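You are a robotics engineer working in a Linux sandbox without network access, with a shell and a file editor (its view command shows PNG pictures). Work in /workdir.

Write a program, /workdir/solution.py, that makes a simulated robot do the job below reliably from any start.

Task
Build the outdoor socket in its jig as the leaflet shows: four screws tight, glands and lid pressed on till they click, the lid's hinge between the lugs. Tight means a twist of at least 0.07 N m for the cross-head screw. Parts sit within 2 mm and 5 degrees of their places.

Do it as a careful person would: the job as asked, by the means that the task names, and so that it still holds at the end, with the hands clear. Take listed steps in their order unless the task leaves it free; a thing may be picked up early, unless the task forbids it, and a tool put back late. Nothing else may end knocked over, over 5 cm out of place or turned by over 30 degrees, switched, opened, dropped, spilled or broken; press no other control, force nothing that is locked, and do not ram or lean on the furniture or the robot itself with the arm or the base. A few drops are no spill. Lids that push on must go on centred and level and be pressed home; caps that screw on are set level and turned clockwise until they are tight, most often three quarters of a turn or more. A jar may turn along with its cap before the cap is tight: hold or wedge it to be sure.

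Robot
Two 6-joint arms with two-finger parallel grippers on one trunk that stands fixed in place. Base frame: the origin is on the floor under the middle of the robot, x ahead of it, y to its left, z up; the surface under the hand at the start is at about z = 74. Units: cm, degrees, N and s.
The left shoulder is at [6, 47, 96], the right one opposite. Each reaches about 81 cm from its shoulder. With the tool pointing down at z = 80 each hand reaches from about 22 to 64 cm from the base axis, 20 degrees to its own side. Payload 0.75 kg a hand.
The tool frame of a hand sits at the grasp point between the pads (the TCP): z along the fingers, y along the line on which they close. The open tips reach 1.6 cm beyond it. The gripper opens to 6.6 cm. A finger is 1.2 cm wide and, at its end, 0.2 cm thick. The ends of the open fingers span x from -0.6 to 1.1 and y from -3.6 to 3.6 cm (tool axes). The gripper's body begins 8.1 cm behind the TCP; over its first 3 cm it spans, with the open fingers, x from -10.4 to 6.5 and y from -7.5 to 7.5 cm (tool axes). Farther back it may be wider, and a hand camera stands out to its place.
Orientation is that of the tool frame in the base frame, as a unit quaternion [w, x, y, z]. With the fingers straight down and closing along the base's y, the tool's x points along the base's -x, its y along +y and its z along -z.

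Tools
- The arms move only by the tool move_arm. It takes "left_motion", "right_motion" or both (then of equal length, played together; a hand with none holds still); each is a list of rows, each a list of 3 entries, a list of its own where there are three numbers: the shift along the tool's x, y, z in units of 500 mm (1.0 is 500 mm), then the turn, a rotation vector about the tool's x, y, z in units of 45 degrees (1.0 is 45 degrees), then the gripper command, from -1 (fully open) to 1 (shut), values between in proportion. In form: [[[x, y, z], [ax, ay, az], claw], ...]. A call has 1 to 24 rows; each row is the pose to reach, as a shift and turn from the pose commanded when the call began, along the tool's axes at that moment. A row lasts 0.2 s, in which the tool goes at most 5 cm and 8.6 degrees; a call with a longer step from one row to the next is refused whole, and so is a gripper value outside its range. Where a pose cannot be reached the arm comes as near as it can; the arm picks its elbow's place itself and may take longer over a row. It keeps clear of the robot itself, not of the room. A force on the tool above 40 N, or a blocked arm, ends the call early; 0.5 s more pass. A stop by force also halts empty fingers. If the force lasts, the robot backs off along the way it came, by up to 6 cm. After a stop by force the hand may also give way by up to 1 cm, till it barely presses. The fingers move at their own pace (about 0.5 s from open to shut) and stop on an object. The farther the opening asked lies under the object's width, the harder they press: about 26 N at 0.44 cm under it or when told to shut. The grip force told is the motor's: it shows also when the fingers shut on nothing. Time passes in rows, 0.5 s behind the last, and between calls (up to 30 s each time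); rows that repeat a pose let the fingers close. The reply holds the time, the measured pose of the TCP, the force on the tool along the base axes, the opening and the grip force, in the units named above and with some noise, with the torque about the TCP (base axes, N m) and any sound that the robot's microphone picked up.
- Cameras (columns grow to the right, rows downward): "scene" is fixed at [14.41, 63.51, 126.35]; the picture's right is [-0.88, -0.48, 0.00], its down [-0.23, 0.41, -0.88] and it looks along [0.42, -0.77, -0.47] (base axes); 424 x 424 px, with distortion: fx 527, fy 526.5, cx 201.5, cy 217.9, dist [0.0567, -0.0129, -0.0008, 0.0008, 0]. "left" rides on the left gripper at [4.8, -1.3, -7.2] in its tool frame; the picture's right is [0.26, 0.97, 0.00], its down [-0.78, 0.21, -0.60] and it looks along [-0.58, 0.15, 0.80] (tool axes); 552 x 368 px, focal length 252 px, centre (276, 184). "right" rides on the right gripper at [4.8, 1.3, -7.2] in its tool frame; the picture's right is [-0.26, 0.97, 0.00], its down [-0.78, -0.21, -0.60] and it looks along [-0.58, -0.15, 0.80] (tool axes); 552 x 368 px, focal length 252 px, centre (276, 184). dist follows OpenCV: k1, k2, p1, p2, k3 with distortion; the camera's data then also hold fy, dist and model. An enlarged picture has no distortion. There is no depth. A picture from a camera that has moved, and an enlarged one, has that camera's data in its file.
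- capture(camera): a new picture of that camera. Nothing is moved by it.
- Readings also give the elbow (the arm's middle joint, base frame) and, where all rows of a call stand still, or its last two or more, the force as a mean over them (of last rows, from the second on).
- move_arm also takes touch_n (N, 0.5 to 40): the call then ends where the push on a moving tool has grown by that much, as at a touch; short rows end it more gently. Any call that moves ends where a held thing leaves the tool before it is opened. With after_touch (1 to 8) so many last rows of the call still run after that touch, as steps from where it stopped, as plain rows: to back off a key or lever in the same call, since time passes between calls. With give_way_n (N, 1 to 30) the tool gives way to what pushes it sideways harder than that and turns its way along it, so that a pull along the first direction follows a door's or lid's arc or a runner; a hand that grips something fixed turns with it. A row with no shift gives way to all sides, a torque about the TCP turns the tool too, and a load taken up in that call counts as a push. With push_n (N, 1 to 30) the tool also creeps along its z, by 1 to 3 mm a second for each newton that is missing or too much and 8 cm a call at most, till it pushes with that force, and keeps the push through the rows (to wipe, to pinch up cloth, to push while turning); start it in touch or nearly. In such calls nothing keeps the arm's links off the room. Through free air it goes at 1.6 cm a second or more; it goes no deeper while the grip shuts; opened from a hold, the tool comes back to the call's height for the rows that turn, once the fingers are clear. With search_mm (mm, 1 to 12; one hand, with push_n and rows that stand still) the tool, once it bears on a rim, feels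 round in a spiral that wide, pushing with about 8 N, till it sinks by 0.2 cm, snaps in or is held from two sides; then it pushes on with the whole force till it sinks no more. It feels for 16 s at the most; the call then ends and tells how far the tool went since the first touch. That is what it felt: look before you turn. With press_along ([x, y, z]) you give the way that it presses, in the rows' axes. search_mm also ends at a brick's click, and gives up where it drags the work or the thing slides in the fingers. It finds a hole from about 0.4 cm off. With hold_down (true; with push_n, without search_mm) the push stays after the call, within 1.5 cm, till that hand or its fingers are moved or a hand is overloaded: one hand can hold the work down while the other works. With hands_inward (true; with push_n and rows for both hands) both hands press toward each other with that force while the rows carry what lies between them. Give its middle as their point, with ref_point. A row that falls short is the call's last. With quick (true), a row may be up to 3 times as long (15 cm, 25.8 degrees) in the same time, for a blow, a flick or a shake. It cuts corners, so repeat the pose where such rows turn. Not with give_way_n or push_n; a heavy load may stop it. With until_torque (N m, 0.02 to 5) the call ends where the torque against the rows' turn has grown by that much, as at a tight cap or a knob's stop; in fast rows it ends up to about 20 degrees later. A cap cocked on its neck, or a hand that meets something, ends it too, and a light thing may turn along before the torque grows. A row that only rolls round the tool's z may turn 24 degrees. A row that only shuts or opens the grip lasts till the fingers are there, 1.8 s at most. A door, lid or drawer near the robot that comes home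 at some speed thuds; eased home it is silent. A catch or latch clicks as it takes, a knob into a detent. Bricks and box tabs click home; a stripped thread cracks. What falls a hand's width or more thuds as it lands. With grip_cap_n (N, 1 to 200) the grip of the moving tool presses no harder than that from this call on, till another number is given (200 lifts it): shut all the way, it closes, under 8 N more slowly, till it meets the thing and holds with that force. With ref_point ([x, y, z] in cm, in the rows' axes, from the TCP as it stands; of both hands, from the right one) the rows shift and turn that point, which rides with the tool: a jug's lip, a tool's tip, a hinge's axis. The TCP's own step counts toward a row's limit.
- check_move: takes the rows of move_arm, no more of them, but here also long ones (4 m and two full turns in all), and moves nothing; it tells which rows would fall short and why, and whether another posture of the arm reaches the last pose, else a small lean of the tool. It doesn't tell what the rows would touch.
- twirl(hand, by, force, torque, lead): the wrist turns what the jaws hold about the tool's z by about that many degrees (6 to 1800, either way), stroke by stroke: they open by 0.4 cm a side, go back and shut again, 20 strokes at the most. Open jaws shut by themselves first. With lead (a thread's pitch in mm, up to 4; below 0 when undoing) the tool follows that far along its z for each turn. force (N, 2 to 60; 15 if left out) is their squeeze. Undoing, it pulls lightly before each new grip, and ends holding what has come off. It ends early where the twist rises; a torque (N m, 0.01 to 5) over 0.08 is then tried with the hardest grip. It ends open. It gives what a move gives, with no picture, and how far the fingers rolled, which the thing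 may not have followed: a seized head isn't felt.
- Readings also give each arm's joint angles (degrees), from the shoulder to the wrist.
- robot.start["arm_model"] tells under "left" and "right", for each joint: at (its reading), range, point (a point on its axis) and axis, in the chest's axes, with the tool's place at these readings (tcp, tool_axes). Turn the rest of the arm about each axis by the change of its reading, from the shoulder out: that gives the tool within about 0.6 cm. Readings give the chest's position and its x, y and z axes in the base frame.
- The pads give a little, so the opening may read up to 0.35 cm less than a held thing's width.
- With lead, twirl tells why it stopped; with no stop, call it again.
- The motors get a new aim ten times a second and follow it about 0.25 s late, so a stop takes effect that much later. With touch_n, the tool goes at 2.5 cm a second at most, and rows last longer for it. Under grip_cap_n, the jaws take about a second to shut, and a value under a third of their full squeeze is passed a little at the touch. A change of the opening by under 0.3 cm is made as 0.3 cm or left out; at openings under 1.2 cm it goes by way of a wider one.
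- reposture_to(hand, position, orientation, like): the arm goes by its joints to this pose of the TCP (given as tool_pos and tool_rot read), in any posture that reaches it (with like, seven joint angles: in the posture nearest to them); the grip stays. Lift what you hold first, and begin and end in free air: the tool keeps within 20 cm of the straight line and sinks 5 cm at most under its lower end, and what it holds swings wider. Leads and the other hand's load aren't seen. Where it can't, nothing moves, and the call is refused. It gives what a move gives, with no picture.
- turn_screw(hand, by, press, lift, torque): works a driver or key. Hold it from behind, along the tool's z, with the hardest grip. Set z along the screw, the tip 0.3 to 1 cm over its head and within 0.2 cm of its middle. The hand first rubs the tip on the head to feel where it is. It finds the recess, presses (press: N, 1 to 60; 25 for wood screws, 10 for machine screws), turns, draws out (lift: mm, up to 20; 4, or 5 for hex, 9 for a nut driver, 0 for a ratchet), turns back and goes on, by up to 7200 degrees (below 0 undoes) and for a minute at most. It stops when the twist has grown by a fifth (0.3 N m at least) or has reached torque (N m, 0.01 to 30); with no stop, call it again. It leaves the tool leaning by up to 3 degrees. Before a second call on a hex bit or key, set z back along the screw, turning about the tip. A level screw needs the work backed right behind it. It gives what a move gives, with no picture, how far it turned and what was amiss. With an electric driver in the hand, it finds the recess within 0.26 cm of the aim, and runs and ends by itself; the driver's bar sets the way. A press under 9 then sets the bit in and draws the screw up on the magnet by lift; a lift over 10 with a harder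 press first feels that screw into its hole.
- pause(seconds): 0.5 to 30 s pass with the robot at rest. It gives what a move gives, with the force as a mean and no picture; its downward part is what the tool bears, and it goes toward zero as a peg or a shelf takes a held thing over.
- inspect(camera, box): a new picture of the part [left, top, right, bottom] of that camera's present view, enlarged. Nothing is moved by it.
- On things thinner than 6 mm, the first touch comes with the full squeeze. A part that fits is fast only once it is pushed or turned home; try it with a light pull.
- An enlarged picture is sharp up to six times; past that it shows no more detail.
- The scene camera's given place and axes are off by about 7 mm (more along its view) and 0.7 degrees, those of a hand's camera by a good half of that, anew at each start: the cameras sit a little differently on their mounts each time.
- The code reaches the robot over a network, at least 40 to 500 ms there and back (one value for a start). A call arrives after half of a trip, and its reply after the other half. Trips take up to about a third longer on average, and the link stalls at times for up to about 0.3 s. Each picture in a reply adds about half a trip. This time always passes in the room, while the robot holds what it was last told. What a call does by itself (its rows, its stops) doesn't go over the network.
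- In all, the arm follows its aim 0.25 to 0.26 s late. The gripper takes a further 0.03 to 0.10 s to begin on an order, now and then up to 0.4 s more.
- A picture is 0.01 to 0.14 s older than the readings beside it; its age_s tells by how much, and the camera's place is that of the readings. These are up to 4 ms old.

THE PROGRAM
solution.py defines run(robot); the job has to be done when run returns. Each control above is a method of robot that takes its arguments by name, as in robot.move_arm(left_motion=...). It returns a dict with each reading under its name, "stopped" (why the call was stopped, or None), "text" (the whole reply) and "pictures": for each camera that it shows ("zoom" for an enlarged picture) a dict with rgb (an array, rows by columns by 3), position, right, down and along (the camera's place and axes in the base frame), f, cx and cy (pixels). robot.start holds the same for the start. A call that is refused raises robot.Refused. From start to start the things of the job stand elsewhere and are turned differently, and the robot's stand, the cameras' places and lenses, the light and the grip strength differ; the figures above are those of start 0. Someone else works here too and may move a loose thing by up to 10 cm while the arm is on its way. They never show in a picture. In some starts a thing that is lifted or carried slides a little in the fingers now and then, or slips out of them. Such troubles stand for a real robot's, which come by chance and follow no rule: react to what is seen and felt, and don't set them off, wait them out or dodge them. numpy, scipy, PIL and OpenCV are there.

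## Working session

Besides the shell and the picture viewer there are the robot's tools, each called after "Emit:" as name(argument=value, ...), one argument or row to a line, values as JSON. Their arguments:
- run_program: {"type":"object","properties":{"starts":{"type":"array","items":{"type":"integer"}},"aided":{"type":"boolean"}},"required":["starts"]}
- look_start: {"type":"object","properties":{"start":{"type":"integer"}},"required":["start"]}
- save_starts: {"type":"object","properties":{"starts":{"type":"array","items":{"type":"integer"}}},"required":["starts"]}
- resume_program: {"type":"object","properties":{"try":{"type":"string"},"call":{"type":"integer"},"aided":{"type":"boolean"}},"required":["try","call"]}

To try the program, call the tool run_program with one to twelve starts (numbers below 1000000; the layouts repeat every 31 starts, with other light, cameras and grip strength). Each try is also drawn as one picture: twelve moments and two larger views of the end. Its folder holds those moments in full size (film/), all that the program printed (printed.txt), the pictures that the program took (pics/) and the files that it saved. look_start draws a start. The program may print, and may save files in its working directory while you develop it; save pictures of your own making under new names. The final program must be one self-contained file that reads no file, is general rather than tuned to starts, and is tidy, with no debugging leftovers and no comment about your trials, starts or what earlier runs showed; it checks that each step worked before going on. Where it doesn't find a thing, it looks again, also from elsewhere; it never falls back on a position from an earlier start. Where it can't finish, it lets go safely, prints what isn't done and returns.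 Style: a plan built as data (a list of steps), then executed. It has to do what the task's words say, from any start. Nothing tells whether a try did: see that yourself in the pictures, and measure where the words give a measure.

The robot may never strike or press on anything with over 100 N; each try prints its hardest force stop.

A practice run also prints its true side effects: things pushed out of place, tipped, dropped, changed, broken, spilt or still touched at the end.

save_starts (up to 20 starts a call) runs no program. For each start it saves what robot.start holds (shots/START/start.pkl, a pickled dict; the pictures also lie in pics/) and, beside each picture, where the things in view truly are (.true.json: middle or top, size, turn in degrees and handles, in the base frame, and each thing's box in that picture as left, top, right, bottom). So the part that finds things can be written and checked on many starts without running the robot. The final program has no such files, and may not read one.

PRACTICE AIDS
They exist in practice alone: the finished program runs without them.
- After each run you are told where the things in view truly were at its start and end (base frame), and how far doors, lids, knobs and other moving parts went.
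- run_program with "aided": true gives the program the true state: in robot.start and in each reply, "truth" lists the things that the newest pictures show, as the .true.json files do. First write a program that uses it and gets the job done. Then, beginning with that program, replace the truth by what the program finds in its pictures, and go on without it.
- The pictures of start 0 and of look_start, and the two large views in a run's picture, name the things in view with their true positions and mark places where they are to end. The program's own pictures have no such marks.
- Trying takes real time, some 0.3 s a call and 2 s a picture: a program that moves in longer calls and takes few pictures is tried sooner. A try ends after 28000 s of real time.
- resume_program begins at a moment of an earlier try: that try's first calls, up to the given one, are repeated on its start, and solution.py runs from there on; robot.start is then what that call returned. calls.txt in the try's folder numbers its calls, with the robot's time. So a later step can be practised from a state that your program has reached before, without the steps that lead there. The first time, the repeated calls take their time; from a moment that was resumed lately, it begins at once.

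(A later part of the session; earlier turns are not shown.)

```bash
cd /workdir; wc -l src/*.py; cat src/10_geom.py src/20_shape.py src/30_vision.py
```

```text
    97 src/10_geom.py
   144 src/20_shape.py
   228 src/30_vision.py
   139 src/40_parts.py
   346 src/50_arm.py
   349 src/60_cell.py
   308 src/70_eyes.py
   207 src/80_hands.py
   129 src/83_driver.py
   354 src/85_job.py
    22 src/88_plan.py
    22 src/90_run.py
  2345 total
"""Builds the outdoor socket in its jig.

Lengths are in cm and angles in degrees.  Poses are 4x4 matrices.  Every part has a
frame that is parallel to the jig's once the part is in place: x toward the lugs,
y along the glands, z up.
"""
import contextlib
import copy
import functools
import itertools
import math

import cv2
import numpy as np
from scipy.optimize import least_squares
from scipy.spatial import ConvexHull, cKDTree
from scipy.spatial.transform import Rotation

inv = np.linalg.inv
norm = np.linalg.norm
X, Y, Z = np.eye(3)
TABLE = 74.0
BACK = 70.5          # the hands keep before this line, behind which the leaflet stands
TRUNK = (18.5, 83.5)  # how far the robot's own body comes forward, and up
CORNERS = [(-1, -1), (-1, 1), (1, 1), (1, -1)]


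# ---------------------------------------------------------------- geometry

def rot(vector):
    """Rotation matrix of a rotation vector."""
    return cv2.Rodrigues(np.radians(np.asarray(vector, float)))[0]


def rotvec(R):
    return np.degrees(Rotation.from_matrix(R[:3, :3]).as_rotvec())


def pose(p=(0, 0, 0), R=None):
    T = np.eye(4)
    T[:3, 3] = p
    if R is not None:
        T[:3, :3] = R[:3, :3]
    return T


def turned(vector):
    return pose(R=rot(vector))


def flat(x, y, z, yaw=0.0):
    return pose((x, y, z), rot(Z * yaw))


def apply(T, points):
    return np.asarray(points, float) @ T[:3, :3].T + T[:3, 3]


def unit(v):
    return v / np.maximum(norm(v, axis=-1, keepdims=True), 1e-12)


def wrap(angle, period=360.0):
    return (angle + period / 2) % period - period / 2


def yaw_of(T):
    return np.degrees(np.arctan2(T[1, 0] - T[0, 1], T[0, 0] + T[1, 1]))


def angle_between(a, b):
    return np.degrees(np.arctan2(norm(np.cross(a, b)), a @ b))


def swing(a, b):
    """The smallest rotation that takes direction a to direction b."""
    return rot(unit(np.cross(a, b)) * angle_between(a, b))


def levelled(T, up=Z):
    """The pose T tipped about its origin till its own direction `up` is the vertical."""
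    return pose(T[:3, 3], swing(T[:3, :3] @ up, Z) @ T[:3, :3])


def twist(d):
    """Pose of a six-vector: shift, then rotation vector."""
    return pose(d[:3], rot(d[3:]))


def untwist(T):
    return np.r_[T[:3, 3], rotvec(T)]


def pointing(yaw, lean):
    """Tool axes with the fingers down, leaning by `lean` toward the heading `yaw`."""
    return rot(Z * yaw) @ rot(-Y * lean) @ np.diag([-1.0, 1.0, -1.0])


# ---------------------------------------------------------------- shapes

# Where two materials meet, the one that comes first here tells the edge's look:
# weights of log red, green and blue that give a higher sum on its side.
LOOKS = {
    'blue': (-0.7, 0.0, 0.7), 'red': (0.7, -0.7, 0.0), 'yellow': (0.3, 0.3, -0.6), 'brass': (0.7, 0.0, -0.7),
    'hole': (0.0, -0.3, -0.7), 'black': (-0.6, -0.4, 0.0), 'white': (-0.5, 0.0, 1.2),
    'bright': (0.0, 0.3, 0.7), 'slate': (-0.9, -0.2, 0.2), 'steel': (-0.7, 0.0, 1.1),
    'brown': (1.0, -3.0, 1.8), 'wood': (0.0, 0.0, 0.0), 'plain': (0.0, 0.0, 0.0),
}
MATERIAL = {name: i for i, name in enumerate(LOOKS)}
LOOK = np.array(list(LOOKS.values()), np.float32)


def ring(radius, n=32, at=(0, 0), phase=0.0):
    a = np.radians(phase + np.arange(n) * 360 / n)
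    return np.c_[np.cos(a), np.sin(a)] * radius + at


def rounded(hx, hy, r=0.0, at=(0, 0), n=5):
    """Outline of a rectangle with round corners, anticlockwise."""
    out = []
    for k, (sx, sy) in enumerate([(1, 1), (-1, 1), (-1, -1), (1, -1)]):
        a = np.radians(90 * k + np.linspace(0, 90, n if r else 1))
        out.append(np.c_[sx * (hx - r) + r * np.cos(a), sy * (hy - r) + r * np.sin(a)])
    return np.vstack(out) + at


def at_height(outline, z):
    return np.c_[outline, np.full(len(outline), z)]


def prism(outline, z0, z1):
    return np.vstack([at_height(outline, z0), at_height(outline, z1)])


def lathe(profile, n=32, at=(0, 0)):
    return np.vstack([at_height(ring(r, n, at), z) for r, z in profile])


def bevelled(hx, hy, z0, z1, r, at=(0, 0)):
    """A block with all of its edges rounded."""
    out = []
    for a in np.radians([0, 30, 60, 85]):
        cut, rise = r * (1 - np.cos(a)), r * (1 - np.sin(a))
        out.append(prism(rounded(hx - cut, hy - cut, r - cut, at, 4), z0 + rise, z1 - rise))
    return np.vstack(out)


class Solid:
    """A convex piece of a shape.  `show`: 0 only hides, 1 gives its outline, 2 creases too."""

    def __init__(self, points, material, show=2):
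        hull = ConvexHull(points)
        self.points = hull.points[hull.vertices]
        self.material, self.show = MATERIAL[material], show
        eq = hull.equations
        self.planes = eq[np.unique(eq.round(5), axis=0, return_index=True)[1]]
        face, k = np.nonzero(hull.neighbors > np.arange(len(eq))[:, None])
        other = hull.neighbors[face, k]
        bend = np.sum(eq[face, :3] * eq[other, :3], 1)
        keep = bend < 0.99999
        face, k, other = face[keep], k[keep], other[keep]
        self.a = hull.points[hull.simplices[face, (k + 1) % 3]]
        self.b = hull.points[hull.simplices[face, (k + 2) % 3]]
        self.faces = eq[face], eq[other]
        self.sharp = bend[keep] < 0.6

    def moved(self, T):
        return Solid(apply(T, self.points), list(LOOKS)[self.material], self.show)

    def edges(self, eye):
        """Ends of the edges that may show, a direction across each, and its being a crease."""
        one, two = (f[:, :3] @ eye + f[:, 3] > 0 for f in self.faces)
        crease = one & two & self.sharp & (self.show > 1)
        keep = ((one != two) | crease) & (self.show > 0)
        out = np.where(crease[:, None], self.faces[0][:, :3] - self.faces[1][:, :3],
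                       self.faces[0][:, :3] + self.faces[1][:, :3])
        return self.a[keep], self.b[keep], out[keep], crease[keep]


class Mark:
    """A closed outline on a face.  With a depth it is a hole that one sees through."""

    def __init__(self, outline, z, material, frame=None, depth=0.0, inside=True):
        frame = np.eye(4) if frame is None else frame
        self.a = apply(frame, at_height(outline, z))
        self.b = np.roll(self.a, -1, 0)
        self.up = frame[:3, 2]
        self.out = unit(np.cross(self.b - self.a, self.up))
        self.material, self.depth, self.inside = MATERIAL[material], depth, inside

    def moved(self, T):
        mark, R = copy.copy(self), T[:3, :3].T
        mark.a, mark.b, mark.up, mark.out = apply(T, self.a), apply(T, self.b), self.up @ R, self.out @ R
        return mark

    def edges(self, eye):
        """Ends of the edges, the direction away from the material, and how far each is sunk."""
        sight = unit(eye - self.a)
        rise = sight @ self.up
        far_wall = (np.sum(sight * self.out, 1) < 0) * self.depth
        keep = rise > 0.3
        if self.depth:
            centre = self.a.mean(0)
            shift = (sight / np.maximum(rise, 0.1)[:, None] - self.up) * self.depth
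            moved = self.a + np.where(far_wall[:, None] > 0, shift, -shift)
            keep &= norm(moved - centre, axis=1) < norm(self.a - centre, axis=1)
        out = self.out if self.inside else -self.out
        return self.a[keep], self.b[keep], out[keep], far_wall[keep]


class Shape:
    """Convex solids and marks in one frame."""

    def __init__(self, solids, marks=()):
        self.solids, self.marks = list(solids), list(marks)
        self.points = np.vstack([s.points for s in self.solids])
        self.low, self.high = self.points.min(0), self.points.max(0)
        self.centre = (self.low + self.high) / 2
        self.planes = np.vstack([s.planes for s in self.solids]).astype(np.float32)
        self.first = np.cumsum([0] + [len(s.planes) for s in self.solids])[:-1]
        self.materials = np.array([s.material for s in self.solids])
        for s in self.solids:
            for one, two in (s.faces, s.faces[::-1]):
                s.sharp &= self.distance((s.a + s.b) / 2 + 0.03 * one[:, :3] - 0.02 * two[:, :3]) > 0

    def cast(self, eye, rays):
        """For each ray eye + t * ray: the first t at which it hits, and the material there."""
        height = self.planes[:, :3] @ eye.astype(np.float32) + self.planes[:, 3]
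        rate = self.planes[:, :3] @ rays.T.astype(np.float32)
        rate[rate == 0] = 1e-9
        t = -height[:, None] / rate
        enter = np.maximum.reduceat(np.where(rate < 0, t, -np.inf), self.first)
        leave = np.minimum.reduceat(np.where(rate > 0, t, np.inf), self.first)
        enter[(enter >= leave) | (enter < 0)] = np.inf
        return enter.min(0), self.materials[enter.argmin(0)]

    def distance(self, points):
        """How far outside the points are (a lower bound near corners; below 0 inside)."""
        height = self.planes[:, :3] @ points.T.astype(np.float32) + self.planes[:, 3:]
        return np.maximum.reduceat(height, self.first).min(0)


# ---------------------------------------------------------------- vision

class Picture:
    """One picture, with the camera's pose as the robot reads it."""

    def __init__(self, data):
        self.rgb = data['rgb']
        self.f, self.centre = float(data['f']), np.array([data['cx'], data['cy']], float) - 0.5
        axes = np.c_[data['right'], data['down'], data['along']]
        self.T = pose(data['position'], Rotation.from_matrix(axes).as_matrix())
        self.size = np.array(self.rgb.shape[1::-1])
        self.smooth = cv2.GaussianBlur(self.rgb.astype(np.float32), (0, 0), 0.8)

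    def pixels(self, points):
        """Pixels of points that are given in the camera's frame."""
        return points[..., :2] / np.maximum(points[..., 2:], 0.1) * self.f + self.centre

    def rays(self, pixels):
        d = (np.asarray(pixels, float) - self.centre) / self.f
        return np.concatenate([d, np.ones_like(d[..., :1])], -1)

    def holds(self, pixels, margin=3):
        return np.all((pixels >= margin) & (pixels < self.size - 1 - margin), -1)

    def off_bench(self, pixels):
        """Which pixels show the room behind the bench, or its wood at so flat an angle that it glares."""
        d = unit(self.rays(pixels)) @ self.T[:3, :3].T
        far = self.T[0, 3] + d[:, 0] * (self.T[2, 3] - TABLE) / np.maximum(-d[:, 2], 0.01)
        return (d[:, 2] > -0.25) | (far > BACK)

    def colours(self, pixels):
        pixels = pixels.astype(np.float32)
        return cv2.remap(self.smooth, pixels[..., 0], pixels[..., 1], cv2.INTER_LINEAR,
                         borderMode=cv2.BORDER_REPLICATE)


def cast(scene, rays):
    """Depth, material and number of the shape that each ray of the camera meets."""
    depth = np.full(len(rays), np.inf)
    material = np.full(len(rays), MATERIAL['wood'])
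    owner = np.full(len(rays), -1)
    for i, (shape, T) in enumerate(scene):
        back = inv(T)
        d, m = shape.cast(back[:3, 3], rays @ back[:3, :3].T)
        near = d < depth
        depth[near], material[near], owner[near] = d[near], m[near], i
    return depth, material, owner


def along_edges(pic, T, a, b, spacing):
    """Evenly spaced points on the segments a-b, and the segment that each lies on."""
    length = norm(pic.pixels(apply(T, a)) - pic.pixels(apply(T, b)), axis=1)
    length = np.minimum(length, 1500) * (np.minimum(apply(T, a)[:, 2], apply(T, b)[:, 2]) > 1)
    ends = np.cumsum(length)
    s = np.arange(spacing / 2, ends[-1] if len(ends) else 0, spacing)
    i = np.searchsorted(ends, s)
    return b[i] + (a[i] - b[i]) * ((ends[i] - s) / length[i])[:, None], i


class Outline:
    """The edges that a shape at pose T (camera frame) shows among other shapes."""

    def __init__(self, pic, shape, T, others=(), spacing=4.0):
        eye = inv(T)[:3, 3]
        rows = [np.zeros((0, 14))]
        for piece in shape.solids + shape.marks:
            a, b, out, extra = piece.edges(eye)
            if len(a):
                sunk = extra[:, None] * piece.up if isinstance(piece, Mark) else np.zeros_like(a)
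                kind = np.full(len(a), 2) if isinstance(piece, Mark) else extra
                rows.append(np.c_[a, b, out, sunk, kind, np.full(len(a), piece.material)])
        rows = np.vstack(rows)
        top, i = along_edges(pic, T, rows[:, 0:3], rows[:, 3:6], spacing)
        seen = pic.holds(pic.pixels(apply(T, top)))
        top, rows = top[seen], rows[i[seen]]
        self.P, self.D = top - rows[:, 9:12], unit(rows[:, 3:6] - rows[:, 0:3])
        kind, material = rows[:, 12].astype(int), rows[:, 13].astype(int)
        u, n = self.project(pic, T)
        outward = pic.pixels(apply(T, self.P + 0.01 * rows[:, 6:9])) - u
        self.D[np.sum(outward * n, 1) < 0] *= -1
        n = self.project(pic, T)[1]
        C = apply(T, top)
        u, z, count = pic.pixels(C), C[:, 2], len(C)
        scene = [(shape, T)] + list(others)
        depth, met, owner = cast(scene, pic.rays(np.vstack([u - 1.2 * n, u + 1.2 * n])))
        d_in, d_out, m_in, m_out = depth[:count], depth[count:], met[:count], met[count:]
        slack = 0.03 + 5 * z / pic.f
        grazed = (owner[:count] == 0) & (kind == 0) & (m_in == material)
        free = np.minimum(d_in + 3 * grazed, d_out) > z - slack
        own = (d_in < z + 6 * slack) & (owner[:count] == 0)
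        m_in = np.where(kind == 2, material, m_in)
        differs = (m_in != m_out) | (kind == 2)
        mine = (m_in <= m_out) | (kind == 2)
        known = differs & ~(np.isinf(d_out) & pic.off_bench(u) & (kind != 2))
        self.look = np.where(mine[:, None], LOOK[m_in], -LOOK[m_out]) * known[:, None]
        keep = free & ((kind == 2) | own & (differs | (kind == 1) | (d_out > z + 0.25 + slack)))
        dark = (MATERIAL['black'], MATERIAL['slate'])
        keep &= ~(np.isin(m_in, dark) & np.isin(m_out, dark) & (kind != 2))
        keep &= ~((kind == 1) & (m_in != material))
        if others:
            wide = cast(others, pic.rays(np.vstack([u - 5 * n, u + 5 * n])))[0].reshape(2, -1)
            keep &= wide.min(0) > z - 0.6
        self.P, self.D, self.look = self.P[keep], self.D[keep], self.look[keep]
        self.signed = self.look.any(1)

    def project(self, pic, T):
        """Pixels of the points, and the edges' outward normals there."""
        u = pic.pixels(apply(T, self.P))
        t = unit(pic.pixels(apply(T, self.P + 0.01 * self.D)) - u)
        return u, np.c_[t[:, 1], -t[:, 0]]

    def slopes(self, pic, T, pivot):
        """How far each point moves along its normal per cm and per degree about the pivot."""
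        u, n = self.project(pic, T)
        C = apply(T, self.P)
        g = np.c_[n, -np.sum(n * C[:, :2], 1) / C[:, 2]] * (pic.f / C[:, 2:])
        g = g @ T[:3, :3]
        return np.c_[g, np.radians(np.cross(self.P - pivot, g))]

    def search(self, pic, T, reach):
        """Edges of the picture across each point: their offsets and how well they suit."""
        u, n = self.project(pic, T)
        s = np.arange(-reach - 3, reach + 4)
        t = np.c_[-n[:, 1], n[:, 0]]
        line = u[:, None] + s[:, None] * n[:, None]
        c = sum(pic.colours(line + k * t[:, None]) for k in (-1.5, 0, 1.5)) / 3
        step = np.log(c[:, :-4] + 10) - np.log(c[:, 4:] + 10)
        slope = c[:, 1:-3] - c[:, 3:-1]
        plain = np.where(self.signed[:, None], 0.25, 0.6) * norm(step, axis=2) / 1.7
        suits = np.einsum('nsk,nk->ns', step, self.look)
        suits = np.where(self.signed[:, None], np.maximum(suits, plain * 0.6), plain)
        g = norm(slope, axis=2)
        left, mid, right = g[:, :-2], g[:, 1:-1], g[:, 2:]
        peak = (mid >= left) & (mid > right)
        offset = s[3:-3] + np.where(peak, 0.5 * (left - right) / np.minimum(left - 2 * mid + right, -1e-6), 0)
        suits = suits[:, 1:-1] ** 2
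        return u, n, offset, peak * suits / (suits + 0.15 ** 2) * pic.holds(line[:, 3:-3], 1)


class Fit:
    """A pose in the camera's frame, with the share of the outline that the picture bears out."""

    def __init__(self, T, score=0.0, count=0, info=None, evidence=-np.inf):
        self.T, self.score, self.count, self.shown, self.evidence = T, score, count, 1.0, evidence
        self.info = np.zeros((6, 6)) if info is None else info


def spread(across, along, tilt, yaw, up=Z):
    """Prior weights for a pose that is known to so many cm and degrees across and along its own direction `up`."""
    axis = np.outer(up, up)
    return (np.kron(np.diag([across ** -2.0, tilt ** -2.0]), np.eye(3) - axis) +
            np.kron(np.diag([along ** -2.0, yaw ** -2.0]), axis))


def blur(covariance):
    """By how many cm a pose with that covariance is uncertain."""
    return math.sqrt(np.linalg.eigvalsh(covariance[:3, :3])[-1])


def refine(pic, shape, T, others=(), prior=None, mean=None, widths=(5, 2.5, 1.2, 0.8), spacing=4.0):
    """Moves a pose till the shape's outline lies on the picture's edges."""
    prior = spread(1, 1, 5, 8) if prior is None else prior
    mean = T if mean is None else mean
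    fit = Fit(T)
    haze = np.hypot(0.4, 0.008 * pic.f / max(apply(T, shape.centre)[2], 3))
    for width in widths:
        outline = Outline(pic, shape, T, others, spacing)
        if len(outline.P) < 8:
            return Fit(T)
        trust = 60 / (60 + len(outline.P) * spacing / 4) / (haze + 0.3 * width) ** 2
        for _ in range(2):
            _, _, offset, weight = outline.search(pic, T, int(2.5 * width + 2))
            J = outline.slopes(pic, T, np.zeros(3))
            away, d = untwist(inv(mean) @ T), np.zeros(6)
            for _ in range(6):
                near = weight * np.exp(-0.5 * ((offset - (J @ d)[:, None]) / width) ** 2)
                total = near.sum(1)
                w = trust * total / (total + 0.25)
                aim = np.sum(near * offset, 1) / np.maximum(total, 1e-9)
                info = (J.T * w) @ J
                d = np.linalg.solve(info + prior, (J.T * w) @ aim - prior @ away)
            T = T @ twist(d)
        share, borne = np.where(outline.signed, 1.0, 0.3), np.minimum(near.max(1) * 1.3, 1)
        fit = Fit(T, float(borne @ share / share.sum()), len(J), info, np.sum(borne - 0.35))
    return fit


def sweep(pic, shape, guesses, reach, others=(), grain=2.0, keep=1):
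    """Slides each guessed pose across the picture, shrunk by `grain`, by up to `reach` pixels.

    Gives the best ones, each as it looks there and as it was turned in the guess.
    """
    small = cv2.resize(pic.smooth, None, fx=1 / grain, fy=1 / grain, interpolation=cv2.INTER_AREA)
    small = cv2.GaussianBlur(np.log(small + 10), (0, 0), 0.8)
    gx, gy = (cv2.Sobel(small, cv2.CV_32F, *d) / 3 for d in ((1, 0), (0, 1)))
    k = int(np.ceil(reach / grain))
    maps, found = {}, []

    def response(look, sector):
        if (look, sector) not in maps:
            a = sector * np.pi / 8
            g = -(gx * np.cos(a) + gy * np.sin(a)), gx * np.sin(a) - gy * np.cos(a)
            across, along = (v @ np.float32(look) if any(look) else norm(v, axis=2) * 0.35 for v in g)
            v = np.maximum(across - 0.8 * np.abs(along), 0) ** 2
            maps[look, sector] = np.pad(v / (v + 0.12 ** 2), k + 1)
        return maps[look, sector]

    for T in guesses:
        outline = Outline(pic, shape, T, others, 3.0 * grain)
        if len(outline.P) < 8:
            continue
        u, n = outline.project(pic, T)
        u = np.clip((u + 0.5) / grain, 0, np.array(small.shape[1::-1]) - 1).astype(int) + 1
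        sectors = np.round(np.arctan2(n[:, 1], n[:, 0]) * 8 / np.pi).astype(int) % 16
        share = np.where(outline.signed, 1.0, 0.3)
        total = np.zeros((2 * k + 1, 2 * k + 1), np.float32)
        for (i, j), look, sector, w in zip(u, outline.look.tolist(), sectors, share):
            total += w * response(tuple(look), sector)[j:j + 2 * k + 1, i:i + 2 * k + 1]
        centre = apply(T, shape.centre)
        for _ in range(math.ceil(keep / len(guesses))):
            j, i = np.unravel_index(total.argmax(), total.shape)
            ray = pic.rays(pic.pixels(centre) + np.array([i - k, j - k]) * grain)
            slid = pose(R=swing(centre, ray)) @ T
            found.append((total[j, i] / (share.sum() + 5), slid, pose(slid[:3, 3], T)))
            total[max(j - 5, 0):j + 6, max(i - 5, 0):i + 6] = 0
    return [f[1:] for f in sorted(found, key=lambda f: -f[0])[:keep]]
```

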